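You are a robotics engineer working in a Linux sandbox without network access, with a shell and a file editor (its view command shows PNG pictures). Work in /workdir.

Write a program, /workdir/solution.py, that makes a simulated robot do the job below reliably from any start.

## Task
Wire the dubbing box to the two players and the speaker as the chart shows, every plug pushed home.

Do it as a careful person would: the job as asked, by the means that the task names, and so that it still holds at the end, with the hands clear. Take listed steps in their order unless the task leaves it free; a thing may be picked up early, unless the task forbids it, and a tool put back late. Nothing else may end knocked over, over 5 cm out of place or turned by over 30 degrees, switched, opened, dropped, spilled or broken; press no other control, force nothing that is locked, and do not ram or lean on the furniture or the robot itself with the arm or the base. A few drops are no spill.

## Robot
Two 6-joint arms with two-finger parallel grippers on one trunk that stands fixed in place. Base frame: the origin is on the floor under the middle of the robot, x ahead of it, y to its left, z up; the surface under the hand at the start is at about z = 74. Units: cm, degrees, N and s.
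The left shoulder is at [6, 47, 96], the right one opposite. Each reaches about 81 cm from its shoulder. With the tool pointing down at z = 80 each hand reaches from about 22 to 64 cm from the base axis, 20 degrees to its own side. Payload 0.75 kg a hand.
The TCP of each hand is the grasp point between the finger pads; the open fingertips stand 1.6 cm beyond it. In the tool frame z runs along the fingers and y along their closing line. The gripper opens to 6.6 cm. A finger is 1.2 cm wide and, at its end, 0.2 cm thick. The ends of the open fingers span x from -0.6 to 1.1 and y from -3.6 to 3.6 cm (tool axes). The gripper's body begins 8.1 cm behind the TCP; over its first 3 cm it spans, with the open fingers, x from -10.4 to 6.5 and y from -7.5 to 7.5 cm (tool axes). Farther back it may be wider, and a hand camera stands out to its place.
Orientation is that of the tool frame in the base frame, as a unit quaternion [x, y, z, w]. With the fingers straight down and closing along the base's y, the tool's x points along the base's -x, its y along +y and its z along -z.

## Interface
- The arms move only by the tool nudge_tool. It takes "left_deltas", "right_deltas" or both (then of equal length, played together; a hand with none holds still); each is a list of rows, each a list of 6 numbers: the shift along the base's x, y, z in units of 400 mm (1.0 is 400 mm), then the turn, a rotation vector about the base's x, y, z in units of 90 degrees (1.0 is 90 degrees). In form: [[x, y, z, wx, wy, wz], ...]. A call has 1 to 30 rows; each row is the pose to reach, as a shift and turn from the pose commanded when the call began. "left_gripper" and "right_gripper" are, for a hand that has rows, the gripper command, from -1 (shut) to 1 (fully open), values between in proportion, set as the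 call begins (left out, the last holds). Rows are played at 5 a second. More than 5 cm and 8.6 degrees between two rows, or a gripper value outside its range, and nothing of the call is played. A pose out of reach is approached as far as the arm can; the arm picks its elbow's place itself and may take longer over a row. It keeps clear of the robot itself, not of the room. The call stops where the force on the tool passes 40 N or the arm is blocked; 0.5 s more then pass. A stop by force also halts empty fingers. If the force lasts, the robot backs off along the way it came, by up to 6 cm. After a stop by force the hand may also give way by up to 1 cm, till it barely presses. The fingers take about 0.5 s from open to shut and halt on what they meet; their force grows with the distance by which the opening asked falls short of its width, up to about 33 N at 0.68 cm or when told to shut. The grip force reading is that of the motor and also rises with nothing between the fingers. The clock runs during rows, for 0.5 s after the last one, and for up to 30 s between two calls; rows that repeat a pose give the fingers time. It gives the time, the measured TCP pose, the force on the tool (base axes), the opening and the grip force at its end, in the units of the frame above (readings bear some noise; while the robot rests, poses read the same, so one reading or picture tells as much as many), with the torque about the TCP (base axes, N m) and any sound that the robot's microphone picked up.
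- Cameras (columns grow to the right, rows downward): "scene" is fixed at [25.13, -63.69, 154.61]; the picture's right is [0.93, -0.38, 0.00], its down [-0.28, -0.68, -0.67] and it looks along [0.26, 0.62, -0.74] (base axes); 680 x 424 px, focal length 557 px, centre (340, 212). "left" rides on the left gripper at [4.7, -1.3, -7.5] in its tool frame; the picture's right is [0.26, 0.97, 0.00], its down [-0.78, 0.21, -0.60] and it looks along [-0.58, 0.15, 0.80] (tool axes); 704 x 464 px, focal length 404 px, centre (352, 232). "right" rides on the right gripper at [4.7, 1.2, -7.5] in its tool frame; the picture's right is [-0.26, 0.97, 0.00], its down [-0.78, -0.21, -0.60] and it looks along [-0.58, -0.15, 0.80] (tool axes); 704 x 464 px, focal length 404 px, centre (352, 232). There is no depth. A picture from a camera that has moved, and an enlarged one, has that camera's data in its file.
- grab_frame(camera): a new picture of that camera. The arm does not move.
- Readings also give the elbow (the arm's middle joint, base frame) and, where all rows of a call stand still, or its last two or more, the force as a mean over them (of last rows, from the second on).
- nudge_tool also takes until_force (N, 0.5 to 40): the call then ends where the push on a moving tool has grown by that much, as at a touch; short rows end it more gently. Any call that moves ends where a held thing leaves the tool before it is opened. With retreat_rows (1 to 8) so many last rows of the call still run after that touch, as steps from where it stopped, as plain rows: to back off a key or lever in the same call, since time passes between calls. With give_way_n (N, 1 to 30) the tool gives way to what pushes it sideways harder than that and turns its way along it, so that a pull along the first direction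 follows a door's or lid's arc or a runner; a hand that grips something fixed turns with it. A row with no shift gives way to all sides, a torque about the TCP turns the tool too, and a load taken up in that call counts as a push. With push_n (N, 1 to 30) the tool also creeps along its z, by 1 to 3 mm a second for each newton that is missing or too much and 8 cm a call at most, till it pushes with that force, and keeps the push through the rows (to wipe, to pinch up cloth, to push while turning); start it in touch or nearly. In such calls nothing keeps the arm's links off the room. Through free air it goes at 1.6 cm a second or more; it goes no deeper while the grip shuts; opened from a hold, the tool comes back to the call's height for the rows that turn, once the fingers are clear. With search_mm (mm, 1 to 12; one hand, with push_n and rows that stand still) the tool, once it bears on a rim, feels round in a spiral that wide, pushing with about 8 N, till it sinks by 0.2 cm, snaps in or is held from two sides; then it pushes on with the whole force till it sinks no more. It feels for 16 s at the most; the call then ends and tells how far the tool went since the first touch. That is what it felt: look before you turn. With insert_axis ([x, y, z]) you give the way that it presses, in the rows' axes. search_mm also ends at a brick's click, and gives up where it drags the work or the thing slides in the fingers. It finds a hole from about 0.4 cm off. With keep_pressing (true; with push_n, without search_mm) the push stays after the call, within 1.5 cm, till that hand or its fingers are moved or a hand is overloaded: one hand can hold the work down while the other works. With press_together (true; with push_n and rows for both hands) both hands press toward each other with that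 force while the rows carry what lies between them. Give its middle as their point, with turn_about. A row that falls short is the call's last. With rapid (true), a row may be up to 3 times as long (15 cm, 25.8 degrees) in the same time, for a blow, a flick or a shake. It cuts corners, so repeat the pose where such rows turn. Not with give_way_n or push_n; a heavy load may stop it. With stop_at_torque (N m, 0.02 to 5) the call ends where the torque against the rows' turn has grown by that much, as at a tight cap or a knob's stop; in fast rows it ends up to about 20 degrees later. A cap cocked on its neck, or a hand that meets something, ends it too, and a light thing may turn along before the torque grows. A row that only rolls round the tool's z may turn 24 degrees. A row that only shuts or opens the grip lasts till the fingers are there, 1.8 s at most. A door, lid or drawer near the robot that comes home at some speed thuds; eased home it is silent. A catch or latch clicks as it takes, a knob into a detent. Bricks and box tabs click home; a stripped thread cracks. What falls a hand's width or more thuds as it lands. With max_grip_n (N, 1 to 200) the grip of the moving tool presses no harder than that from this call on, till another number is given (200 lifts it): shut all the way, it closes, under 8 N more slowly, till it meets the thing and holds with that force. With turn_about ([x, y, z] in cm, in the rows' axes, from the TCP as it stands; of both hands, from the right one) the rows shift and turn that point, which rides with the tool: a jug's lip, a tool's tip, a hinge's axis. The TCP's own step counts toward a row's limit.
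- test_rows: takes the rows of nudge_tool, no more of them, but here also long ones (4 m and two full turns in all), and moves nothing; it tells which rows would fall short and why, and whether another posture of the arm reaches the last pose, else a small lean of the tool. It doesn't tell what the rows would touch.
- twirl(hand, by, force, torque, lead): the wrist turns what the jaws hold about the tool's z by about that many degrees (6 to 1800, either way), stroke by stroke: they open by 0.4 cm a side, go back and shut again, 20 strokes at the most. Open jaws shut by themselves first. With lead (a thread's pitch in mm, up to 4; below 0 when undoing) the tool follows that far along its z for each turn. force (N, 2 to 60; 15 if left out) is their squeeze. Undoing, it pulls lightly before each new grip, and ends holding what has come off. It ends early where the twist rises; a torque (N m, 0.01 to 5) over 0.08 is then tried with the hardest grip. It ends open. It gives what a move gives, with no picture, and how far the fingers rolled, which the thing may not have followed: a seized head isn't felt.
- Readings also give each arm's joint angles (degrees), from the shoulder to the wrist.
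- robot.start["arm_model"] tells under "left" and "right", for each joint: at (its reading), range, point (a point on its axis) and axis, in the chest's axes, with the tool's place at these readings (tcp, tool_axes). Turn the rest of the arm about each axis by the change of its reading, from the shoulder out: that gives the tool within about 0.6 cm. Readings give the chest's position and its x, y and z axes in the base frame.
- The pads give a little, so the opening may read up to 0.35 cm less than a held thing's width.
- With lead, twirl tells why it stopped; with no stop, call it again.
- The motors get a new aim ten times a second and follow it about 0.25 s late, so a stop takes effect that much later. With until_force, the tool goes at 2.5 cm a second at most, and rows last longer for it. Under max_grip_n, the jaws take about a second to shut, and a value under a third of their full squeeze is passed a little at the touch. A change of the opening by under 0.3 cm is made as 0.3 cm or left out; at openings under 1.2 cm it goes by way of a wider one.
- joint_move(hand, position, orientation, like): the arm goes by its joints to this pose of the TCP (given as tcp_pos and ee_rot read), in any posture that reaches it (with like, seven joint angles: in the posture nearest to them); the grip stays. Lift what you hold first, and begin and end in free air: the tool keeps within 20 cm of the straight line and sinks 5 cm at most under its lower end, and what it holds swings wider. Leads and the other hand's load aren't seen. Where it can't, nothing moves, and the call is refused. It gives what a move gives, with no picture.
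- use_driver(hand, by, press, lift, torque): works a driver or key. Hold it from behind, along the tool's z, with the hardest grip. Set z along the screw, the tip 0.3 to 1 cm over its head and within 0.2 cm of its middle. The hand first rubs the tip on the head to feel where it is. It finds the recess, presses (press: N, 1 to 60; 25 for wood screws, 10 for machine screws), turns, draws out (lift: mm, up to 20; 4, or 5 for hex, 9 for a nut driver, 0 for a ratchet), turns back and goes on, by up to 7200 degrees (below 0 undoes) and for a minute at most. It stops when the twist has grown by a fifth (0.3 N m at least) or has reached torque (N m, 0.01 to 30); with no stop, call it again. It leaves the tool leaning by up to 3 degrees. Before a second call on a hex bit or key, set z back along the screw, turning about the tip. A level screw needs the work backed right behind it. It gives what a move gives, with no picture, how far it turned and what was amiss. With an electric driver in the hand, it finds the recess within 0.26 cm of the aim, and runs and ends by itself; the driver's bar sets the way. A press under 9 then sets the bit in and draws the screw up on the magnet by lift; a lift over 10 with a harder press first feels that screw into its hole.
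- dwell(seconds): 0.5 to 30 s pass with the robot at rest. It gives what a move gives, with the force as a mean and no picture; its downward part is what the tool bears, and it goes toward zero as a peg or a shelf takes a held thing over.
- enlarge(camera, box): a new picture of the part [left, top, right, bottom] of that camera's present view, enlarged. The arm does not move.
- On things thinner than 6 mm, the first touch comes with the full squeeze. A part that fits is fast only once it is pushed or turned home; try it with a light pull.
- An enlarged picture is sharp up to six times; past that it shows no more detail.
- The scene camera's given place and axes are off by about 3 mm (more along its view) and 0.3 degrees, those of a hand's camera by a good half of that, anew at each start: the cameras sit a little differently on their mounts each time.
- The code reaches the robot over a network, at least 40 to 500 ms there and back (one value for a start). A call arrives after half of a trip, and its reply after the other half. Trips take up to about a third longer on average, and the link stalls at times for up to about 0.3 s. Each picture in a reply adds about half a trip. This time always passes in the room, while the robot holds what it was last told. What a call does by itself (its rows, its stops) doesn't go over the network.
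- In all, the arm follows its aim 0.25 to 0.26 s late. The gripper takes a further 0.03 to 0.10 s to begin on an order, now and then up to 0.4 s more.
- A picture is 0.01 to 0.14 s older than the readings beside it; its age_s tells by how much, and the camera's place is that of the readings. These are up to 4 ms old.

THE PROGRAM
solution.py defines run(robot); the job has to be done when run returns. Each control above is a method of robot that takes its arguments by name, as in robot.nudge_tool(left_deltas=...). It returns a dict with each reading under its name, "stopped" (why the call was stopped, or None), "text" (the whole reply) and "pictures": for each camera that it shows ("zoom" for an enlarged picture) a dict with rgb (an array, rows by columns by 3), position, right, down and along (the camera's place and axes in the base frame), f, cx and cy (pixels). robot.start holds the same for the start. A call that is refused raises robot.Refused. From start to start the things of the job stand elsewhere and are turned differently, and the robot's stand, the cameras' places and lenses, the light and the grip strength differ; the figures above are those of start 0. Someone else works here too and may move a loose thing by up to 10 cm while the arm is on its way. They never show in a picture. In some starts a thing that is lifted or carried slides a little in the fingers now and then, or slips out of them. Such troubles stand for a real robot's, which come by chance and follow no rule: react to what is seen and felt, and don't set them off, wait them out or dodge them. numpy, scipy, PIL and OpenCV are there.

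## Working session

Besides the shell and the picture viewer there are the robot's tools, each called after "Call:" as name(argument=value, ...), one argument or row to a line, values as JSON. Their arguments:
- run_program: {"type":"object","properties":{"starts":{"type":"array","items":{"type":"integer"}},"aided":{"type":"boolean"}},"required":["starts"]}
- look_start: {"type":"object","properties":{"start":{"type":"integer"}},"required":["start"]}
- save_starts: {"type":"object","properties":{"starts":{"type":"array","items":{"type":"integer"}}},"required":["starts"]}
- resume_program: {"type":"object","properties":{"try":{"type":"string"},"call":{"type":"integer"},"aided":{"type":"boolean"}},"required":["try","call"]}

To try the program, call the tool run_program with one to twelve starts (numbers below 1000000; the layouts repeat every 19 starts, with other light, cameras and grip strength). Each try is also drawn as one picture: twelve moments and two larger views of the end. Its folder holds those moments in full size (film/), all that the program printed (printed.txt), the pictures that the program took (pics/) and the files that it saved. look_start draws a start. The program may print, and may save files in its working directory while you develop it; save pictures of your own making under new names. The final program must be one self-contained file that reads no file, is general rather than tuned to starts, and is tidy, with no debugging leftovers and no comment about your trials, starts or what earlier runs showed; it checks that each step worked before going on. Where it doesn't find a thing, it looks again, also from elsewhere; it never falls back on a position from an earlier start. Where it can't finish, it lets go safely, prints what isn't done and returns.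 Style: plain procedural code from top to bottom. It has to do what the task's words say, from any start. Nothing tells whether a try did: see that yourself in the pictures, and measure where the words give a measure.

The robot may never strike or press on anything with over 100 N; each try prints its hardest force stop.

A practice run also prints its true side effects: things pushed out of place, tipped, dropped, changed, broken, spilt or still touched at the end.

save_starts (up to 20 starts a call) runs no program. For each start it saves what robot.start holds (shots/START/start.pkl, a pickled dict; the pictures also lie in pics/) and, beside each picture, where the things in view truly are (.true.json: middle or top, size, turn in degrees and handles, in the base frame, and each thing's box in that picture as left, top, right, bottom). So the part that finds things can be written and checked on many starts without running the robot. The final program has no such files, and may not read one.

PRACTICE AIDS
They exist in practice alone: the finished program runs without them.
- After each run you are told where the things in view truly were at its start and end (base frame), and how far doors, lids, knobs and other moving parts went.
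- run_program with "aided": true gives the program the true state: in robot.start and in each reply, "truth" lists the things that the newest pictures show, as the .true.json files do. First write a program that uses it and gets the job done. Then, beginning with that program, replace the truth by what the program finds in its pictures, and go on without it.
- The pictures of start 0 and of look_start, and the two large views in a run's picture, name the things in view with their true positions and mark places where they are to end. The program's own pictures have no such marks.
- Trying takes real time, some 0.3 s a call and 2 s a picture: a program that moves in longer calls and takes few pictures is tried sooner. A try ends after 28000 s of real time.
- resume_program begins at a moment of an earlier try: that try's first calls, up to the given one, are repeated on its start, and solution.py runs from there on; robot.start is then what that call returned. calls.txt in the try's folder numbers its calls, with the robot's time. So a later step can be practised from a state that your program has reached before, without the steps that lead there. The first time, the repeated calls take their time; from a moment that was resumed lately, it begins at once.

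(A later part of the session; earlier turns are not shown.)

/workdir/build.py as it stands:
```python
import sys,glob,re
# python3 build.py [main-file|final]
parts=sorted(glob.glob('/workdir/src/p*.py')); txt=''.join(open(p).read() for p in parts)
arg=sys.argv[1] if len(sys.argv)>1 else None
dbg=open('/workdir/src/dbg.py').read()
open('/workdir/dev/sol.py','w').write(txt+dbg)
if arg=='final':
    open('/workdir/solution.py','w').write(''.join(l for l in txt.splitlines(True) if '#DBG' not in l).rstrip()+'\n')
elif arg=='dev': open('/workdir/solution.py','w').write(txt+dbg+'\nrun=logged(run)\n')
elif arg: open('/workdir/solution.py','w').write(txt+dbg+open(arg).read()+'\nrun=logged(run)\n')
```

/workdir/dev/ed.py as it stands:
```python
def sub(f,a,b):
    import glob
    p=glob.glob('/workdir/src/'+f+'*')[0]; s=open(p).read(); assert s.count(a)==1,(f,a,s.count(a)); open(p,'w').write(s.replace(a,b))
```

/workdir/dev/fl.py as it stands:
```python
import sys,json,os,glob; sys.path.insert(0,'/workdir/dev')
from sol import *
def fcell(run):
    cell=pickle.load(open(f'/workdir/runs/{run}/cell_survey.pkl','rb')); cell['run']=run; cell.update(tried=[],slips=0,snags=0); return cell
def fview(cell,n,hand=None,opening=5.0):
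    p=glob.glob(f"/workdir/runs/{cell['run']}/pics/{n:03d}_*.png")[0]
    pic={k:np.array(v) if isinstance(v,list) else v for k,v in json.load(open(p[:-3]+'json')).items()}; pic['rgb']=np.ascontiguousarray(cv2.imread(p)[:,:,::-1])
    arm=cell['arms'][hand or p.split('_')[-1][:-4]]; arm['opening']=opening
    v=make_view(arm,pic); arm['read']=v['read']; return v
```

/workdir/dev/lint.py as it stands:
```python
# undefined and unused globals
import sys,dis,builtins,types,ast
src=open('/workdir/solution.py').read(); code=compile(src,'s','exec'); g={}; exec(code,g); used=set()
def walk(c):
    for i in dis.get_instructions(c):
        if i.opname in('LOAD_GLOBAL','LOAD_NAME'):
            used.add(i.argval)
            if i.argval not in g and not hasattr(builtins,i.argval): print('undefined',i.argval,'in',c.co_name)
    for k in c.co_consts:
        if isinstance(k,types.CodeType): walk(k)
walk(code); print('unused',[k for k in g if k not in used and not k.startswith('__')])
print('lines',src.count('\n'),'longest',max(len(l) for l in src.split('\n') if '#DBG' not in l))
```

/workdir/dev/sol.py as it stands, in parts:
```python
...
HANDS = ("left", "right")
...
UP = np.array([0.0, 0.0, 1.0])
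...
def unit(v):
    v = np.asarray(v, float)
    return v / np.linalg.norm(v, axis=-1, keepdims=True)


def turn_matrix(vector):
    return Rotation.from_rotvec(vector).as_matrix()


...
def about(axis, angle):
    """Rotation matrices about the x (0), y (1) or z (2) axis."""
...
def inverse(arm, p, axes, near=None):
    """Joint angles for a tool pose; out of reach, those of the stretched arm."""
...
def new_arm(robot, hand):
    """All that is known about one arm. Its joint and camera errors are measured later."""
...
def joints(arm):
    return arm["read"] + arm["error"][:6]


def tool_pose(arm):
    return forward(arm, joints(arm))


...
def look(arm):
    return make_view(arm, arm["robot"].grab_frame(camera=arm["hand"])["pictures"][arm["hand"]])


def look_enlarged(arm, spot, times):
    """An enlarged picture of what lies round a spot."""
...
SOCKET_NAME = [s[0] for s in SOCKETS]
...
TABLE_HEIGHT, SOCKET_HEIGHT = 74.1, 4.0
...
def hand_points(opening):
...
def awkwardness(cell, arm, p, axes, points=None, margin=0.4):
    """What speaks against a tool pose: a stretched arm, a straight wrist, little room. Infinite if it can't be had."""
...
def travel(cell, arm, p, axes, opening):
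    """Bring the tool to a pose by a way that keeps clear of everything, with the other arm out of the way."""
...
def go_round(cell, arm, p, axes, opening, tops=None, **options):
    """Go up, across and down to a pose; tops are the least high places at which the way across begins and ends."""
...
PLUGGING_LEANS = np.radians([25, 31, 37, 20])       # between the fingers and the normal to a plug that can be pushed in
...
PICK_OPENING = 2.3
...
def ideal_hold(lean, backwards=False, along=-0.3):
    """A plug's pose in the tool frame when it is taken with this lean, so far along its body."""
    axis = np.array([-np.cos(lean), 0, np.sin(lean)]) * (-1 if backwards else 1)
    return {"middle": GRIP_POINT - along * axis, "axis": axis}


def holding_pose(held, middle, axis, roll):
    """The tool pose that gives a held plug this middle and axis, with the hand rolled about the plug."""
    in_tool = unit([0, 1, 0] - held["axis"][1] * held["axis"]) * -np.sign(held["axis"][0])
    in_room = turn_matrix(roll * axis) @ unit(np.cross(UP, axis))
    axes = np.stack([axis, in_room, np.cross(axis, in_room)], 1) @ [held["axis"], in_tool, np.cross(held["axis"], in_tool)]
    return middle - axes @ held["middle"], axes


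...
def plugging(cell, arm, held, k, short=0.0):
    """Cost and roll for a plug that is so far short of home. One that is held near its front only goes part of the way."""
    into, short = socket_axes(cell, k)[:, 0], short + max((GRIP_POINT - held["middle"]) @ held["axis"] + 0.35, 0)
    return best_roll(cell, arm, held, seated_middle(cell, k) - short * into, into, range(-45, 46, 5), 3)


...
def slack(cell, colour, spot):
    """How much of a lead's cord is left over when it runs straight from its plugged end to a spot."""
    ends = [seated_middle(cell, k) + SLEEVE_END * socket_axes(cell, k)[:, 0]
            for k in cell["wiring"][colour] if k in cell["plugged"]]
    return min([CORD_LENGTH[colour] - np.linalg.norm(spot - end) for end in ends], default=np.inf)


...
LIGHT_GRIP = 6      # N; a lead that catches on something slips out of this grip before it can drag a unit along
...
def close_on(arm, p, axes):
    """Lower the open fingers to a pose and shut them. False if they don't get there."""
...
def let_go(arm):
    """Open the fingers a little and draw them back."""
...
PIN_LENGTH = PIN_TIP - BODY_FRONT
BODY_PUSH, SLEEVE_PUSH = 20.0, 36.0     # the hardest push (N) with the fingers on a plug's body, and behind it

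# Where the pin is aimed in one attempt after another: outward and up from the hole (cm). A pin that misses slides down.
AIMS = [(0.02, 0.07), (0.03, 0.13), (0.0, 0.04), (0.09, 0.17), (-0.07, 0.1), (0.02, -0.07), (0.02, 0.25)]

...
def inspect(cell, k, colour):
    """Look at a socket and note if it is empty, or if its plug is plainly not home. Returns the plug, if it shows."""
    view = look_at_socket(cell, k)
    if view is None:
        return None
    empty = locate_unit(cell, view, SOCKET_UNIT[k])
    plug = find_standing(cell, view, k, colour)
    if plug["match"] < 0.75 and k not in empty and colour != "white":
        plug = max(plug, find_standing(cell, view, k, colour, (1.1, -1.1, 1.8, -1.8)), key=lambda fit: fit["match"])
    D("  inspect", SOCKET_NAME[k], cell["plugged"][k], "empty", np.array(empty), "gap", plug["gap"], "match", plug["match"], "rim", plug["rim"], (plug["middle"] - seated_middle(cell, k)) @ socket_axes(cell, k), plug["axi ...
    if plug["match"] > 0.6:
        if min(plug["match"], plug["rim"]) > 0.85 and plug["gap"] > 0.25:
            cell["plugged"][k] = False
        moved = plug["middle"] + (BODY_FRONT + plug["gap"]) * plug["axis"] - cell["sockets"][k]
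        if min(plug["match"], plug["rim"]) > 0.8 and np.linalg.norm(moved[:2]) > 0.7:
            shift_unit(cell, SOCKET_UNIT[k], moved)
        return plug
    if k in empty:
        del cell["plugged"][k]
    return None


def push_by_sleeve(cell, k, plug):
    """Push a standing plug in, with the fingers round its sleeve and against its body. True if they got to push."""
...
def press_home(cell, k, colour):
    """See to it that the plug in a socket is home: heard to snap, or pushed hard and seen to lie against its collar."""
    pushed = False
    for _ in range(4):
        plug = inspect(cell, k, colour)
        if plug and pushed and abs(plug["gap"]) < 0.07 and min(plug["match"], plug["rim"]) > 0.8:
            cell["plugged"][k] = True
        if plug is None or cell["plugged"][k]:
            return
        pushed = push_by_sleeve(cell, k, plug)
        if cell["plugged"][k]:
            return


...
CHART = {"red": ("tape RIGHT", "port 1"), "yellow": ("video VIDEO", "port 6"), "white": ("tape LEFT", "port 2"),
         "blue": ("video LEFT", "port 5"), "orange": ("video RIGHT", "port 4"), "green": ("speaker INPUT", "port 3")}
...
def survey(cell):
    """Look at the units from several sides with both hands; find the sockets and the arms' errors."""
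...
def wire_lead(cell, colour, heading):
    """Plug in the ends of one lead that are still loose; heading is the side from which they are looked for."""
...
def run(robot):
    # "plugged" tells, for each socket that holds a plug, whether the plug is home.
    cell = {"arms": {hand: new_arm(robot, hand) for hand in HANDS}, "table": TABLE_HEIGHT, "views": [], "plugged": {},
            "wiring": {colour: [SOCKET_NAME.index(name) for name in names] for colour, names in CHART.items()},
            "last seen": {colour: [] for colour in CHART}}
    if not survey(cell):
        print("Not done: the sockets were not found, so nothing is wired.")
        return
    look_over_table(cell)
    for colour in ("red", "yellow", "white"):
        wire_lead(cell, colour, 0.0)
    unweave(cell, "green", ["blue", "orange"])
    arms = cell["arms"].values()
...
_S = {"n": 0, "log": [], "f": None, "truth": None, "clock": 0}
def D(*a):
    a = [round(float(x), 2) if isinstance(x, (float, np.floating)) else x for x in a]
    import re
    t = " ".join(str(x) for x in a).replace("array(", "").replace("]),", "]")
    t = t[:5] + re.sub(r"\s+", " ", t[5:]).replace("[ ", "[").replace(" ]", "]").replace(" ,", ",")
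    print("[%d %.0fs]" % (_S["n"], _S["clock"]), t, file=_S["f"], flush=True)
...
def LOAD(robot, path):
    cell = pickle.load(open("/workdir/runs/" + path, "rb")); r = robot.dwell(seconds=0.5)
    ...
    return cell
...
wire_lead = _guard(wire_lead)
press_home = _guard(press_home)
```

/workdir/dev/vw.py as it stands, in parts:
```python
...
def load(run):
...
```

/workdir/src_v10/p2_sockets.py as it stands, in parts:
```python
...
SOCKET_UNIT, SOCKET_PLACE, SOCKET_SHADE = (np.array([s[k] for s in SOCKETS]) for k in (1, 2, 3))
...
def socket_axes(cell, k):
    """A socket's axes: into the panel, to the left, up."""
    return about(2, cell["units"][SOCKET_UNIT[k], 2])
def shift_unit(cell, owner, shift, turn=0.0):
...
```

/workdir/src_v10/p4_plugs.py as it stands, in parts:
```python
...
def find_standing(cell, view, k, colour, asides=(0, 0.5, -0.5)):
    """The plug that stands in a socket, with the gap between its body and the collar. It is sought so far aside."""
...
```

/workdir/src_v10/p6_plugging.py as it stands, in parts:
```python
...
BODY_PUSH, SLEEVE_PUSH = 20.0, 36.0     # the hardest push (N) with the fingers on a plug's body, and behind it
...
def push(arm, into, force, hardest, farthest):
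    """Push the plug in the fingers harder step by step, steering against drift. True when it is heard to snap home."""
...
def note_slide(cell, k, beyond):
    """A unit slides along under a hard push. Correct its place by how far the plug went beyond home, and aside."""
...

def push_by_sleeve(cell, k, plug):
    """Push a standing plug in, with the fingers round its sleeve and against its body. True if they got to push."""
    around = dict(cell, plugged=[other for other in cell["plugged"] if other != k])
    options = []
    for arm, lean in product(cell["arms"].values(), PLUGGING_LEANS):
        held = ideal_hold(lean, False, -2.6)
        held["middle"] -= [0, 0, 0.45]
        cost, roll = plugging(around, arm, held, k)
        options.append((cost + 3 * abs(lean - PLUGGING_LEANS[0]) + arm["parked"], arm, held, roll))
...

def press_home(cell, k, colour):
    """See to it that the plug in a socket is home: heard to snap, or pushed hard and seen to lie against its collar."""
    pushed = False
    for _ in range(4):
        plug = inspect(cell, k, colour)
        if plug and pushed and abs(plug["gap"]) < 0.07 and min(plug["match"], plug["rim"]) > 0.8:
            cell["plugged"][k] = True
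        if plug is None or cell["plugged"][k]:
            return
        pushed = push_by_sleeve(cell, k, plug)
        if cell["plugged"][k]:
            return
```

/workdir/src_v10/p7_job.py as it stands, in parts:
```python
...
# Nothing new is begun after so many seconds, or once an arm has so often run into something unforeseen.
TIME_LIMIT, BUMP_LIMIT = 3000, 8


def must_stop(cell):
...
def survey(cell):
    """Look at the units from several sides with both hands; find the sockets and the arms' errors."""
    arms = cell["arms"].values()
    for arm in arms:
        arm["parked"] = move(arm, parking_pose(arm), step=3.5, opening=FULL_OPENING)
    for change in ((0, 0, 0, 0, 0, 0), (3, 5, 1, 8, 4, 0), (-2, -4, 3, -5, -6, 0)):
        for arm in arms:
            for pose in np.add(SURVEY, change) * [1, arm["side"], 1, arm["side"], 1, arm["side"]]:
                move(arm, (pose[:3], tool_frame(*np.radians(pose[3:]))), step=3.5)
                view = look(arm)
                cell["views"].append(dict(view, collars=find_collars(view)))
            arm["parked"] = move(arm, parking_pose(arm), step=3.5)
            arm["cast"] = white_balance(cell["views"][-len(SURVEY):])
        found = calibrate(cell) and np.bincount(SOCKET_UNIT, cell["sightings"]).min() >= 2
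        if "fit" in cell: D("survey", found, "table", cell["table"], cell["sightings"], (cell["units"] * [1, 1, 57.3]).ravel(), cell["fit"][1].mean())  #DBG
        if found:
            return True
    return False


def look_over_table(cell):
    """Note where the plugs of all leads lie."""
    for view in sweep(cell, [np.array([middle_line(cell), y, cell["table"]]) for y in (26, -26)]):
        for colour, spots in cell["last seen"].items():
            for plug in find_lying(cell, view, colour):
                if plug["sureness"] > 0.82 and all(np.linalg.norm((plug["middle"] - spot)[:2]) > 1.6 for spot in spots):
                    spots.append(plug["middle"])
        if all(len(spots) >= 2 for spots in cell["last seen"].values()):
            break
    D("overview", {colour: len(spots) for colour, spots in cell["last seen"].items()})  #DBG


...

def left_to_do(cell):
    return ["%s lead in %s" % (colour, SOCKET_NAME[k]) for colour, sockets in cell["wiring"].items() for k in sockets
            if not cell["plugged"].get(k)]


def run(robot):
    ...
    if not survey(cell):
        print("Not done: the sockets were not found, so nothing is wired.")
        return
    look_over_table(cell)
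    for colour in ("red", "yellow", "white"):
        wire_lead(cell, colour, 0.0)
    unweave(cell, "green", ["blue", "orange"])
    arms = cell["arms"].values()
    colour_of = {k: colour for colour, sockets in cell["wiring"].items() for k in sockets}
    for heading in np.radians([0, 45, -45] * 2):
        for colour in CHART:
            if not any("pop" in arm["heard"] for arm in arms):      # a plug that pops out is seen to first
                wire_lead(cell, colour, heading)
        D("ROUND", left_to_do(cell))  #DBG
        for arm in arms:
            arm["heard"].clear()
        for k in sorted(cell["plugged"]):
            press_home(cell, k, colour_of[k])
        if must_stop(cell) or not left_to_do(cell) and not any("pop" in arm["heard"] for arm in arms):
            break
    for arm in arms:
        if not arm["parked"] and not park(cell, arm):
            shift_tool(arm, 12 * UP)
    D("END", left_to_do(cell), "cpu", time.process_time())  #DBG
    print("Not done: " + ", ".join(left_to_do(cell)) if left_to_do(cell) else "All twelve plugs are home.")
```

```bash
cd /workdir && cat > /tmp/ed1.py <<'E'
import sys; sys.path.insert(0,'dev')
from ed import *
sub('p6', '''BODY_PUSH, SLEEVE_PUSH = 20.0, 36.0     # the hardest push (N) with the fingers on a plug's body, and behind it
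''', '''BODY_PUSH, SLEEVE_PUSH = 20.0, 36.0     # the hardest push (N) with the fingers on a plug's body, and behind it
HOME_GAP = 0.09     # a plug snaps a little short of home; it is home when no wider gap than this shows at its collar
MOST_PRESSES = 8    # of one plug by its sleeve
''')
sub('p6', '''if min(plug["match"], plug["rim"]) > 0.85 and plug["gap"] > 0.25:''', '''if min(plug["match"], plug["rim"]) > 0.85 and plug["gap"] > HOME_GAP:''')
sub('p6', '''    """Look at a socket and note if it is empty, or if its plug is plainly not home. Returns the plug, if it shows."""''',
 '''    """Look at a socket and note if it is empty, or if its plug is not home. Returns the plug, if it shows."""''')
sub('p6', '''    """See to it that the plug in a socket is home: heard to snap, or pushed hard and seen to lie against its collar."""
    pushed = False
    for _ in range(4):
        plug = inspect(cell, k, colour)
        if plug and pushed and abs(plug["gap"]) < 0.07 and min(plug["match"], plug["rim"]) > 0.8:
            cell["plugged"][k] = True
        if plug is None or cell["plugged"][k]:
            return
        pushed = push_by_sleeve(cell, k, plug)
        if cell["plugged"][k]:
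            return
''', '''    """See to it that the plug in a socket is home: heard to snap or pushed hard, and seen to lie against its collar."""
    pushed = False
    for presses in range(5):
        plug = inspect(cell, k, colour)
        if plug and pushed and abs(plug["gap"]) < HOME_GAP and min(plug["match"], plug["rim"]) > 0.8:
            cell["plugged"][k] = True
        if plug is None or cell["plugged"][k] or presses == 4 or cell["pressed"].count(k) >= MOST_PRESSES:
            return
        pushed = push_by_sleeve(cell, k, plug)
        cell["pressed"] += [k] * pushed
''')
sub('p7', '''"last seen": {colour: [] for colour in CHART}}''', '''"last seen": {colour: [] for colour in CHART}, "pressed": []}''')
E
python3 /tmp/ed1.py && python3 build.py && python3 - <<'E'
import glob,re,collections
c=collections.Counter()
for f in sorted(glob.glob('/workdir/runs/02[47]_*/dbg.txt')+glob.glob('/workdir/runs/03[079]_*/dbg.txt')):
    n=collections.Counter(); last=None
    for l in open(f):
        m=re.search(r'inspect (\S+ \S+)',l)
        if m: last=m[1]
        if ' pressed ' in l: n[last]+=1
    for k,v in n.items():
        c[v]+=1
        if v>3: print(f,k,v)
print(sorted(c.items()))
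E
```

```text
[(1, 122), (2, 7), (3, 1)]
```

```bash
cd /workdir && cat > /tmp/ed2.py <<'E'
import sys; sys.path.insert(0,'dev')
from ed import *
sub('p6', 'MOST_PRESSES = 8 ', 'MOST_PRESSES = 6 ')
sub('p6', '    for presses in range(5):\n', '    for _ in range(4):\n')
sub('p6', ' or presses == 4 or ', ' or ')
E
python3 /tmp/ed2.py && python3 build.py && cd dev && cat > t37.py <<'E'
from fl import *
cell=fcell('045_start267'); cell['plugged']={k:True for k in (2,3,4,8,9)}
v=fview(cell,370,'left',1.2); arm=v['arm']; arm['held']=dict(ideal_hold(np.radians(25)),colour='white')
p,axes=tool_pose(arm); print(p,axes@arm['held']['axis'],np.degrees(joints(arm)).round(),slack(cell,'white',p+5*UP))
across, points = unit(np.cross(UP, axes @ arm["held"]["axis"])), hand_points(PICK_OPENING)
inward=unit((arm['shoulder']-p)*[1,1,0]); n=0
for back, pitch, swing, lift in product((0,6,12,18),np.radians([70, 50]), np.radians([0, 30, -30, 60, -60,90,-90,120,-120]), (5, 10)):
    pose = p + lift * UP+back*inward, about(2, swing) @ turn_matrix(pitch * across) @ axes
    c=awkwardness(cell, arm, *pose, points, 1.0)
    if c<3 and n<14: n+=1; print(back,np.degrees([pitch,swing]),lift,round(c,2),np.degrees(inverse(arm,*pose)).round(),slack(cell,'white',pose[0]).round())
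E
python3 t37.py
```

```text
[37.01 -8.49 78.11] [ 0.55 -0.83  0.07] [-62.  64.  54.   4.  34.  -8.] 26.871537918655996
0 [ 70. 120.] 5 0.49 [-50.  69.  38. -43.  62. -96.] 27.0
0 [ 70. 120.] 10 0.79 [ -50.   65.   36.  -41.   67. -100.] 25.0
6 [70. 90.] 5 1.28 [-48.  72.  33. -41.  85. -74.] 24.0
6 [70. 90.] 10 1.82 [-48.  68.  30. -41.  90. -78.] 22.0
6 [ 70. 120.] 5 0.0 [-49.  56.  64. -49.  54. -84.] 24.0
6 [ 70. 120.] 10 0.0 [-49.  51.  62. -46.  58. -90.] 22.0
6 [  70. -120.] 10 0.0 [-74.  55.  55.  44.  66.  86.] 22.0
6 [50. 90.] 5 0.88 [-54.  67.  35. -22.  80. -83.] 24.0
6 [50. 90.] 10 1.72 [-54.  64.  30. -21.  87. -85.] 22.0
6 [ 50. 120.] 5 0.0 [ -54.   58.   53.  -21.   61. -109.] 24.0
6 [ 50. 120.] 10 0.0 [ -54.   54.   50.  -20.   67. -111.] 22.0
6 [  50. -120.] 5 0.0 [-68.  60.  49.  22.  66. 101.] 24.0
6 [  50. -120.] 10 0.01 [-68.  56.  46.  21.  72. 104.] 22.0
12 [70. 60.] 5 1.85 [-49.  73.  30. -32. 103. -52.] 19.0
```

```bash
cd /workdir && cat > /tmp/ed3.py <<'E'
import sys; sys.path.insert(0,'dev')
from ed import *
sub('p5_c', '''    across, points = unit(np.cross(UP, axes @ arm["held"]["axis"])), hand_points(PICK_OPENING)
    for pitch, swing, lift in product(np.radians([70, 50]), np.radians([0, 30, -30, 60, -60]), (5, 10)):
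        pose = p + lift * UP, about(2, swing) @ turn_matrix(pitch * across) @ axes
        if slack(cell, arm["held"]["colour"], pose[0]) > 5 and awkwardness(cell, arm, *pose, points, 1.0) < 3:
            go_round(cell, arm, *pose, None)
            D("  tipped", np.degrees([pitch, swing]), lift, tool_pose(arm)[0] - pose[0])  #DBG
''', '''    across, inward = unit(np.cross(UP, axes @ arm["held"]["axis"])), unit((arm["shoulder"] - p) * [1, 1, 0])
    ways, points = np.array(list(product((70, 50), range(-120, 121, 30), (0, 6, 12, 18), (5, 10)))), hand_points(PICK_OPENING)
    for pitch, swing, back, lift in ways[np.argsort(np.abs(ways) @ [-1 / 8, 1 / 30, 1 / 6, 1 / 20], kind="stable")]:
        pose = p + lift * UP + back * inward, about(2, np.radians(swing)) @ turn_matrix(np.radians(pitch) * across) @ axes
        if slack(cell, arm["held"]["colour"], pose[0]) > 5 and awkwardness(cell, arm, *pose, points, 1.0) < 3:
            go_round(cell, arm, *pose, None, max_grip_n=LIGHT_GRIP)
            D("  tipped", pitch, swing, back, lift, tool_pose(arm)[0] - pose[0])  #DBG
''')
E
python3 /tmp/ed3.py && python3 build.py; sed -n 312,332p runs/045_start267/calls.txt | tr '\n' ';'; ls runs/045_start267/pics | grep png | awk -F_ '$1>345 && $1<385' | tr '\n' ' '
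```

```text
312 483.2 s nudge_tool;313 484.9 s nudge_tool;314 486.8 s nudge_tool;315 489.2 s nudge_tool;316 489.4 s grab_frame;317 492.9 s nudge_tool;318 497.6 s nudge_tool;319 499.1 s nudge_tool;320 499.3 s grab_frame;321 501.8 s nudge_tool;322 502.0 s grab_frame;323 503.4 s nudge_tool;324 504.9 s nudge_tool;325 506.1 s nudge_tool;326 508.0 s nudge_tool;327 508.2 s enlarge;328 515.5 s nudge_tool;329 516.7 s nudge_tool;330 517.8 s nudge_tool;331 519.3 s nudge_tool;332 519.5 s enlarge;359_right.png 363_left.png 365_left.png 370_zoom.png 376_zoom.png 377_zoom.png 
```

```bash
cd /workdir && cat > dev/e19.py <<'E'

def run(robot):
    cell = LOAD(robot, "045_start267/cell_survey.pkl")
    cell.update(pressed=[], wiring={colour: [SOCKET_NAME.index(name) for name in names] for colour, names in CHART.items()})
    for arm in cell["arms"].values():
        arm.setdefault("trim", np.zeros(2)); arm.setdefault("bumps", 0); arm["aim"] = arm["read"]; arm["held"] = None; arm["load"] = np.zeros(6)
    cell["arms"]["right"]["parked"], cell["arms"]["left"]["parked"] = True, False
    cell["plugged"] = {k: True for k in (2, 3, 4, 8, 9)}
    cell["last seen"] = {colour: [] for colour in CHART}
    cell["last seen"]["white"] = [np.array([37., -8.5, 74.6])]
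    wire_lead(cell, "white", 0.0)
    for k, colour in ((1, "white"), (3, "red")):
        press_home(cell, k, colour)
        look_enlarged(cell["arms"]["right" if cell["arms"]["left"]["parked"] else "left"], cell["sockets"][k], 4.0)
    D("END", cell["plugged"])
E
python3 build.py dev/e19.py && python3 -c "
import pickle;c=pickle.load(open('runs/045_start267/cell_survey.pkl','rb'));print(list(c),list(c['arms']['left']))"
```

```text
['arms', 'table', 'views', 'plugged', 'wiring', 'last seen', 'units', 'sockets', 'sightings', 'fit'] ['hand', 'side', 'shoulder', 'eye', 'eye_axes', 'error', 'f', 'size', 'load', 'held', 'parked', 'heard', 'bumps', 'trim', 'read', 'force', 'torque', 'opening', 'stopped', 'clock', 'told', 'aim', 'cast']
```

Call:
resume_program(
  try="045_start267",
  call=319,
)

```text
start 267: the program ran to its end; ended at 621 s after 80 calls; force stops 1, the hardest at 40 N; side effects: none; picture: runs/049_start267/film.png
truly, at the start (base frame, cm): green lead middle [28.3, 4.2, 74.3]; green plug middle [25.9, 25.5, 74.6], turned 3.0 degrees; white lead middle [42.1, -24.5, 74.3]; white plug middle [34.3, -12.9, 74.6], turned 27.0 degrees; white plug middle [37.8, -11.1, 74.6], turned 27.0 degrees; red lead middle [50.3, -27.8, 74.9]; red plug middle [43.6, -20.8, 74.6], turned 27.0 degrees; red plug middle [47.1, -19.0, 74.6], turned 28.0 degrees; yellow lead middle [31.2, -31.1, 74.4]; yellow plug middle [30.6, -21.3, 74.8], turned -1.0 degrees; yellow plug middle [34.8, -22.0, 74.6], turned -11.0 degrees; blue lead middle [44.3, 11.9, 74.3]; blue plug middle [43.5, 26.1, 74.6], turned -2.0 degrees; blue plug middle [47.5, 25.9, 74.6], turned -3.0 degrees; orange lead middle [46.4, 18.2, 74.4]; orange plug middle [37.0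, 34.9, 74.6], turned 24.0 degrees
truly, at the end (base frame, cm): green lead middle [28.3, 4.2, 74.3]; green plug middle [25.9, 25.5, 74.6], turned 3.0 degrees; green plug middle [29.9, 25.6, 74.6], turned 3.0 degrees; white lead middle [42.5, 2.2, 76.4]; white plug middle [55.0, 9.0, 78.2], turned -90.0 degrees; white plug middle [55.0, -7.4, 78.2], turned -89.0 degrees; red lead middle [46.6, 0.8, 76.3]; red plug middle [54.9, 4.5, 78.2], turned -90.0 degrees; red plug middle [54.9, -3.4, 78.1], turned 82.0 degrees; yellow lead middle [49.1, -31.5, 76.3]; yellow plug middle [54.3, -33.0, 78.2], turned -104.0 degrees; yellow plug middle [54.9, -23.5, 78.2], turned -90.0 degrees; blue lead middle [44.4, 11.9, 74.3]; blue plug middle [43.6, 26.1, 74.7], turned -2.0 degrees; orange lead middle [46.4, 18.2, 74.4]; orange plug middle [37.0, 34.9, 74.7], turned 24.0 degrees
```

```bash
cd /workdir && grep -v "hover\|trim" runs/049_start267/dbg.txt | cut -c1-160 | head -70; ls runs/049_start267/pics | grep png | tr '\n' ' '
```

```text
[4 508s]  found white 1 [([37.8, -9.5, 74.9] -55, 0.97)] 
[7 516s]   close 0.6 [([38.06, -9.64, 74.6] -55, 0.9)] 
[7 516s]  PLAN white left direct tape LEFT [25. 0. 0.] 2.23
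[7 516s]   clutter [0. 0. 0. 0.] pin [0.59 0.61]
[9 519s]   pick refit [0.02 -0.01 -0.05] h 0.48 pitch 0.05 0.88 0.88
[11 523s]   down [-0.1 0.18 -0.11] 0.14 [-5.1 8.2 8.2]
[14 526s]   held [-0.03 0.05 1.17] lean 24.63 skew -0.04 match 0.72 open 1.16
[14 526s]   stray [0. 0. 0. 0. 0. 0.]
[16 534s]   tipped 70 -120 0 5 [0.26 -0.36 -0.09]
[17 534s]   carry [38. -9. 105.] [37. 8. 99.] [50. 8. 81.]
[22 548s]   held [0.07 0.08 1.22] lean 31.37 skew -0.01 match 0.88 open 1.16
[23 548s]   collar tape LEFT [-0.03 -0.03 0.06] 1.0 roll -5.0 cost 0.86 [-44. 62. 56. 21. 44. -61.]
[34 563s]     enter 0 [0.09 -0.01 0.07] [-7.87 7.24 1.9]
[35 564s]     enter 1 [0.35 -0.03 0.05] [-10.86 8.25 3.]
[36 566s]     enter 3 [0.67 -0.03 0.07] [-12.16 8.66 5.]
[37 567s]     push 5.0 [0.13 -0.02 -0.01] [-14.76 9.17 4.8] 1.16 [0. 0.] [0. -0. -0.]
[38 568s]     push 8.0 [0.27 -0.06 -0.05] [-17.16 9.48 3.6] 1.16 [0.17 0.08] [0. -0. -0.]
[39 570s]    !! left ['heard: snap'] [55.23 8.94 79.2]
[39 570s]     push 11.0 [0.61 -0.05 -0.02] [-19.76 8.09 2.3] 1.16 [0.64 0.47] [1. -0. -0.]
[40 571s]     push 11.0 [0.62 -0.07 -0.04] [-21.26 8.4 5.4] 1.16 [1.03 0.63] [1. -0. -0.]
[41 572s]   HOME left white 1 0 True [1.29 -0.03 0.07]
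[45 577s]   inspect tape LEFT True empty [] gap 0.0 match 1.0 rim 0.99 [0.14 -0.05 -0.02] [1. 0. 0.03]
[48 580s]   inspect port 1 True empty [5 6] gap 0.1 match 1.0 rim 0.98 [0.18 -0.05 -0.15] [1. -0. 0.02]
[50 582s]   above 0.15 1.0 1.0 -30.0 1.0
[52 585s]   down [0.06 0.24 0.11] -0.23 [-8.6 10.8 3.3]
[53 586s]   sleeve l [0.09 0.02 0.1] 0.59 0.15
[54 588s]     push 9.0 [-0.01 -0.03 -0.] [-10.8 0.01 1.1] 0.59 [0. 0.] [-0. -0. -0.]
[55 589s]     push 12.0 [-0. -0.03 -0.03] [-10.78 -2.89 3.] 0.59 [0.28 0.03] [-0. -0. -1.]
[56 590s]     push 15.0 [-0.01 -0.06 -0.03] [-17.31 1.06 4.1] 0.59 [0.53 0.27] [0. -0. -1.]
[57 592s]     push 18.0 [-0.01 -0.08 -0.05] [-18.19 -1.85 3.8] 0.59 [1.03 0.5] [0. -1. -2.]
[58 593s]    !! left ['stopped in row 3 (left hand): the arm was blocked; the commanded pose is now the measured one'] [53.18 -3.1 78.41]
[58 593s]    !! limp [7.81 0.56 -2.07 2.24 -1.11 -0.76] [-6.7 8.4 1.2] stopped in row 3 (left hand): the arm was blocked; the commanded pose is now the measured
[58 593s]     push 21.0 [0.02 0.06 -0.08] [-6.77 8.35 1.2] 0.59 [1.68 0.9] [1. -1. -2.]
[59 594s]   pressed False 0.59
[63 599s]   inspect port 1 False empty [5 6] gap 0.1 match 1.0 rim 0.98 [0.19 -0.01 -0.17] [1. -0.02 0.04]
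[65 602s]   above 0.13 1.0 1.0 -30.0 1.0
[68 606s]   down [-0.03 0.18 -0.02] -0.06 [-9.7 11.3 2.8]
[69 607s]   sleeve l [-0.03 -0.14 -0.05] 0.62 0.13
[70 609s]     push 9.0 [-0.01 -0.06 0.01] [-22.77 13.07 5.2] 0.62 [0. 0.] [0. 0. -0.]
[71 610s]     push 12.0 [-0. -0.07 -0.01] [-20.72 7.53 5.2] 0.62 [0.49 -0.09] [0. 0. -1.]
[72 611s]     push 15.0 [-0. -0.07 -0.03] [-25.14 8.31 3.9] 0.62 [1.07 -0.05] [0. -0. -1.]
[73 613s]     push 18.0 [0.04 -0.06 -0.11] [-23.85 5.14 3.8] 0.62 [1.64 0.23] [1. -1. -2.]
[74 614s]    !! left ['stopped in row 3 (left hand): the arm was blocked; the commanded pose is now the measured one'] [53.27 -3.02 78.54]
[74 614s]    !! limp [7.83 0.51 -1.92 2.21 -1.4 -0.75] [-6.9 8. 1.4] stopped in row 3 (left hand): the arm was blocked; the commanded pose is now the measured o
[74 614s]     push 21.0 [0.05 0.08 -0.11] [-7.12 7.81 1.4] 0.62 [2.13 1.08] [1. -1. -2.]
[75 615s]   pressed False 0.62
[79 620s]   inspect port 1 False empty [5 6] gap 0.08 match 1.0 rim 0.98 [0.26 -0.06 -0.19] [1. -0.02 0.04]
[80 620s] END {2: True, 3: True, 4: True, 8: True, 9: True, 1: True}
367_right.png 371_left.png 373_left.png 378_zoom.png 381_left.png 387_zoom.png 388_zoom.png 411_left.png 412_zoom.png 414_left.png 416_left.png 429_left.png 431_left.png 446_left.png 447_zoom.png 
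```

```bash
cd /workdir; grep -n "def shift_unit" -A10 src/p2_sockets.py; grep -n "def locate_unit" -A32 src/p2_sockets.py; ls runs/024_start194 | grep cell_ | sort -t_ -k2 -n | tr '\n' ' '; cat dev/ed.py
```

```text
198:def shift_unit(cell, owner, shift, turn=0.0):
199-    cell["units"][owner] += [shift[0], shift[1], turn]
200-    cell["sockets"] = socket_places(cell["units"], cell["table"] + SOCKET_HEIGHT)
201-    if np.linalg.norm(shift[:2]) > 0: D("  UNIT", owner, "moved", np.array(shift), np.degrees(turn))  #DBG
202-
203-
204-def locate_unit(cell, view, owner):
205-    """Find a unit's empty sockets in a picture, and correct its place by them if it has moved."""
206-    own, rays = np.flatnonzero(SOCKET_UNIT == owner), {}
207-    for collar in find_collars(view):
208-        off = (view["at"] + view["axes"] @ collar["local"] - cell["sockets"][own]) @ socket_axes(cell, own[0])
204:def locate_unit(cell, view, owner):
205-    """Find a unit's empty sockets in a picture, and correct its place by them if it has moved."""
206-    own, rays = np.flatnonzero(SOCKET_UNIT == owner), {}
207-    for collar in find_collars(view):
208-        off = (view["at"] + view["axes"] @ collar["local"] - cell["sockets"][own]) @ socket_axes(cell, own[0])
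209-        off = np.linalg.norm(off / [6.0, 2.0 if len(own) > 1 else 6.0, 1.2], axis=1)
210-        if off.min() < 1 and collar["shade"] == SOCKET_SHADE[own[0]]:
211-            rays[own[off.argmin()]] = outline_rays(view, collar)
212-    which, spread = list(rays), np.array([1.0, 0.5, 0.05])
213-
214-    def misfit(x):
215-        units = cell["units"] + x[:3] * spread
216-        places = socket_places(units, cell["table"] + SOCKET_HEIGHT + 0.25 * x[3])[which]
217-        off = collar_misfit(view["at"] + 0 * places, np.array([view["axes"]] * len(which)), np.array(list(rays.values())),
218-                            places, units[SOCKET_UNIT[which], 2])
219-        return np.r_[(off / [1e-3, 1e-3, 1.5e-3, 8e-4, 8e-4]).ravel(), x]
220-
221-    if which:
222-        change = least_squares(misfit, np.zeros(4), loss="soft_l1", f_scale=4).x[:3] * spread
223-        if np.linalg.norm(change * [1, 1, 6]) > 0.5:
224-            shift_unit(cell, owner, change[:2], change[2])
225-    return which
226-
227-
228-def clearance(cell, points):
229-    """How far in front of the nearest panel the points are; negative behind the panels."""
230-    offset = np.asarray(points)[..., None, :2] - cell["units"][:, :2]
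231-    cos, sin = np.cos(cell["units"][:, 2]), np.sin(cell["units"][:, 2])
232-    before = -offset[..., 0] * cos - offset[..., 1] * sin
233-    along = offset[..., 1] * cos - offset[..., 0] * sin
234-    beside = np.maximum(np.maximum(along - UNIT_LEFT, UNIT_RIGHT - along), 0)
235-    return np.where(beside > 0, np.hypot(np.maximum(before, 0), beside), before).min(-1)
236-
cell_33.pkl cell_68.pkl cell_88.pkl cell_152.pkl cell_185.pkl cell_238.pkl cell_273.pkl cell_291.pkl cell_346.pkl cell_363.pkl cell_420.pkl cell_441.pkl cell_505.pkl cell_525.pkl cell_610.pkl cell_630.pkl cell_665.pkl cell_747.pkl cell_764.pkl cell_798.pkl def sub(f,a,b):
    import glob
    p=glob.glob('/workdir/src/'+f+'*')[0]; s=open(p).read(); assert s.count(a)==1,(f,a,s.count(a)); open(p,'w').write(s.replace(a,b))
```

```bash
cd /workdir && cat > /tmp/ed4.py <<'E'
import sys; sys.path.insert(0,'dev')
from ed import *
s=open('src/p6_plugging.py').read()
a=s.index('def push_by_sleeve'); b=s.index('def press_home')
new='''def take_standing(cell, k, plug, along):
    """Shut the fingers on a plug that stands in a socket, so far along it. Returns the arm and the plug as last seen."""
    around, options = dict(cell, plugged=[other for other in cell["plugged"] if other != k]), []
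    for arm, lean in product(cell["arms"].values(), PLUGGING_LEANS):
        held = ideal_hold(lean, False, along)
        held["middle"] -= [0, 0, 0.45]
        cost, roll = plugging(around, arm, held, k)
        lever = abs((cell["sockets"][k] - arm["shoulder"]) @ socket_axes(cell, k)[:, 1])    # the longer, the weaker the push
        options.append((cost + 3 * abs(lean - PLUGGING_LEANS[0]) + 0.25 * lever + arm["parked"], arm, held, roll))
    cost, arm, held, roll = min(options, key=lambda option: option[0])
    p, axes = holding_pose(held, plug["middle"], unit(plug["axis"] * [1, 1, 0]), roll)
    if cost == np.inf or not travel(around, arm, p - 2.8 * axes[:, 2], axes, 3.0):
        return None, plug
    plug = find_standing(cell, look(arm), k, plug["colour"])
    D("  above", plug["gap"], plug["match"], plug["rim"], np.degrees(roll), cost)  #DBG
    if min(plug["match"], plug["rim"]) < 0.5:
        return None, plug
    p, axes = holding_pose(held, plug["middle"], plug["axis"], roll)
    arm["heard"].discard("snap")
    taken = close_on(arm, p, axes) and abs(arm["opening"] - (1.2 if along > BODY_BACK else 0.65)) < 0.35
    D("  sleeve", arm["hand"][0], (tool_pose(arm)[0] - p) @ axes, arm["opening"], plug["gap"])  #DBG
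    if not taken:
        let_go(arm)
    return arm if taken else None, plug


def push_by_sleeve(cell, k, plug):
    """Push a standing plug in, with the fingers round its sleeve and against its body. True if they got to push."""
    arm, plug = take_standing(cell, k, plug, -2.6)
    if arm:
        before, into = tool_pose(arm)[0], unit(plug["axis"] * [1, 1, 0])
        cell["plugged"][k] = push(arm, into, 9.0, SLEEVE_PUSH, plug["gap"] + 2.0)
        note_slide(cell, k, (tool_pose(arm)[0] - before - (plug["gap"] + 0.7) * into) @ socket_axes(cell, k))
        D("  pressed", cell["plugged"][k], arm["opening"])  #DBG
        let_go(arm)
    return bool(arm)


def draw_back(cell, k, colour):
    """Draw a unit that has slid under the pushes a little way back, by a plug that is fast in it."""
    plug = inspect(cell, k, colour)
    arm, plug = take_standing(cell, k, plug, -0.6) if plug else (None, None)
    if arm:
        before, out = tool_pose(arm)[0], -unit(plug["axis"] * [1, 1, 0])
        push(arm, out, 5.0, BODY_PUSH, 1.0)
        D("  drawn", tool_pose(arm)[0] - before, arm["heard"], arm["opening"])  #DBG
        if "pop" not in arm["heard"]:
            shift_unit(cell, SOCKET_UNIT[k], 0.8 * (tool_pose(arm)[0] - before))
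        let_go(arm)


'''
open('src/p6_plugging.py','w').write(s[:a]+new+s[b:])
E
python3 /tmp/ed4.py; grep -n "BODY_BACK\|^BODY_FRONT\|SLEEVE_END *[,=]" src/p4_plugs.py src/p2_sockets.py | head -5
```

```text
src/p4_plugs.py:11:SLEEVE_END, BODY_REAR, BODY_FRONT, PIN_TIP = -2.5, -1.5, 1.1, 2.5
```

```bash
cd /workdir && cat > /tmp/ed5.py <<'E'
import sys; sys.path.insert(0,'dev')
from ed import *
sub('p6','BODY_BACK','BODY_REAR')
sub('p7','''def left_to_do(cell):''','''def check_plugs(cell):
    """Look at every plug that is in, press it home if it is not, and see to it that its unit stands near its place."""
    for colour, sockets in cell["wiring"].items():
        for k in sockets:
            if k in cell["plugged"]:
                press_home(cell, k, colour)
            slid = (cell["sockets"][k] - cell["first places"][k]) @ socket_axes(cell, k)
            if cell["plugged"].get(k) and slid[0] > 3 and np.linalg.norm(slid) > MOST_SLIDE and SOCKET_UNIT[k] not in cell["drawn"]:
                cell["drawn"].append(SOCKET_UNIT[k])
                draw_back(cell, k, colour)
                press_home(cell, k, colour)


def left_to_do(cell):''')
s=open('src/p7_job.py').read()
a=s.index('    for colour, sockets in cell["wiring"].items():\n        for k in sockets:\n            if k in cell["plugged"]:'); b=s.index('def left_to_do')
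s=s[:a]+'''    colour_of = {k: colour for colour, sockets in cell["wiring"].items() for k in sockets}
    for k in sorted(cell["plugged"]):
        press_home(cell, k, colour_of[k])
        slid = (cell["sockets"][k] - cell["first places"][k]) @ socket_axes(cell, k)
        if cell["plugged"].get(k) and slid[0] > 3 and np.linalg.norm(slid) > MOST_SLIDE and SOCKET_UNIT[k] not in cell["drawn"]:
            cell["drawn"].append(SOCKET_UNIT[k])
            draw_back(cell, k, colour_of[k])
            press_home(cell, k, colour_of[k])


'''+s[b:]
open('src/p7_job.py','w').write(s)
sub('p7','''        for k in sorted(cell["plugged"]):
            press_home(cell, k, colour_of[k])
        if must_stop''','''        check_plugs(cell)
        if must_stop''')
sub('p7','''    arms = cell["arms"].values()
    colour_of = {k: colour for colour, sockets in cell["wiring"].items() for k in sockets}
    for heading''','''    arms = cell["arms"].values()
    for heading''')
sub('p7','"pressed": []}','"pressed": [], "drawn": []}')
sub('p7','''    look_over_table(cell)
    for colour in ("red"''','''    cell["first places"] = cell["sockets"]
    look_over_table(cell)
    for colour in ("red"''')
sub('p7','''TIME_LIMIT, BUMP_LIMIT = 3000, 8
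''','''TIME_LIMIT, BUMP_LIMIT = 3000, 8
MOST_SLIDE = 4.5    # how far a unit may be left from where it stood
''')
E
python3 /tmp/ed5.py; cat > dev/e20.py <<'E'

def run(robot):
    cell = LOAD(robot, "024_start194/cell_747.pkl")
    first = pickle.load(open("/workdir/runs/024_start194/cell_33.pkl", "rb"))["sockets"]
    for arm in cell["arms"].values():
        arm.setdefault("trim", np.zeros(2)); arm.setdefault("bumps", 0); arm["aim"] = arm["read"]
    cell.update({"pressed": [], "drawn": [], "first places": first})
    D("slid", cell["sockets"][0] - first[0], cell["plugged"])
    rest = {k: v for k, v in cell["plugged"].items() if k}
    def truth():
        robot.grab_frame(camera="scene"); D([(t["name"], t["centre"], t.get("turn")) for t in _S["truth"] or [] if "speaker" in t["name"] or t["name"] == "green plug"])
    truth()
    press_home(cell, 0, "green")
    draw_back(cell, 0, "green")
    press_home(cell, 0, "green")
    D("slid", cell["sockets"][0] - first[0], cell["plugged"])
    truth()
E
python3 build.py dev/e20.py && grep -n "def socket_places" -A6 src/p2_sockets.py
```

```text
123:def socket_places(units, height):
124-    """The sockets' places for units given as rows of x, y and the heading into the panel."""
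125-    x, y, heading = units[SOCKET_UNIT].T
126-    return np.stack([x - SOCKET_PLACE * np.sin(heading), y + SOCKET_PLACE * np.cos(heading),
127-                     np.full(len(SOCKETS), height)], 1)
128-
129-
```

Call:
resume_program(
  try="024_start194",
  call=747,
  aided=true,
)

```text
refused: try: one of 045_start272, 045_start264, 045_start266, 045_start265, 045_start273, 045_start271, 045_start268, 045_start267, 045_start270, 045_start263, 048_start2586, 049_start267
```

```bash
cd /workdir && cat > dev/e20.py <<'E'

def run(robot):
    cell = {"arms": {hand: new_arm(robot, hand) for hand in HANDS}, "table": TABLE_HEIGHT, "views": [], "plugged": {},
            "wiring": dict({colour: [SOCKET_NAME.index(name) for name in names] for colour, names in CHART.items()}, green=[0]),
            "last seen": {colour: [] for colour in CHART}, "pressed": [], "drawn": []}
    def truth():
        robot.grab_frame(camera="scene"); D("TRUTH", [(t["name"], t["centre"], [v for k, v in t.items() if "turn" in k]) for t in _S["truth"] or [] if "speaker" in t["name"] or t["name"] == "green plug"])
    survey(cell)
    cell["first places"] = cell["sockets"]
    look_over_table(cell)
    truth()
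    wire_lead(cell, "green", 0.0)
    D("slid", cell["sockets"][0] - cell["first places"][0], cell["plugged"]); truth()
    check_plugs(cell)
    D("slid", cell["sockets"][0] - cell["first places"][0], cell["plugged"], cell["drawn"]); truth()
E
python3 build.py dev/e20.py && python3 dev/lint.py | tail -5
```

```text
unused ['KEEP', 'LOAD', 'START']
lines 2067 longest 228
```

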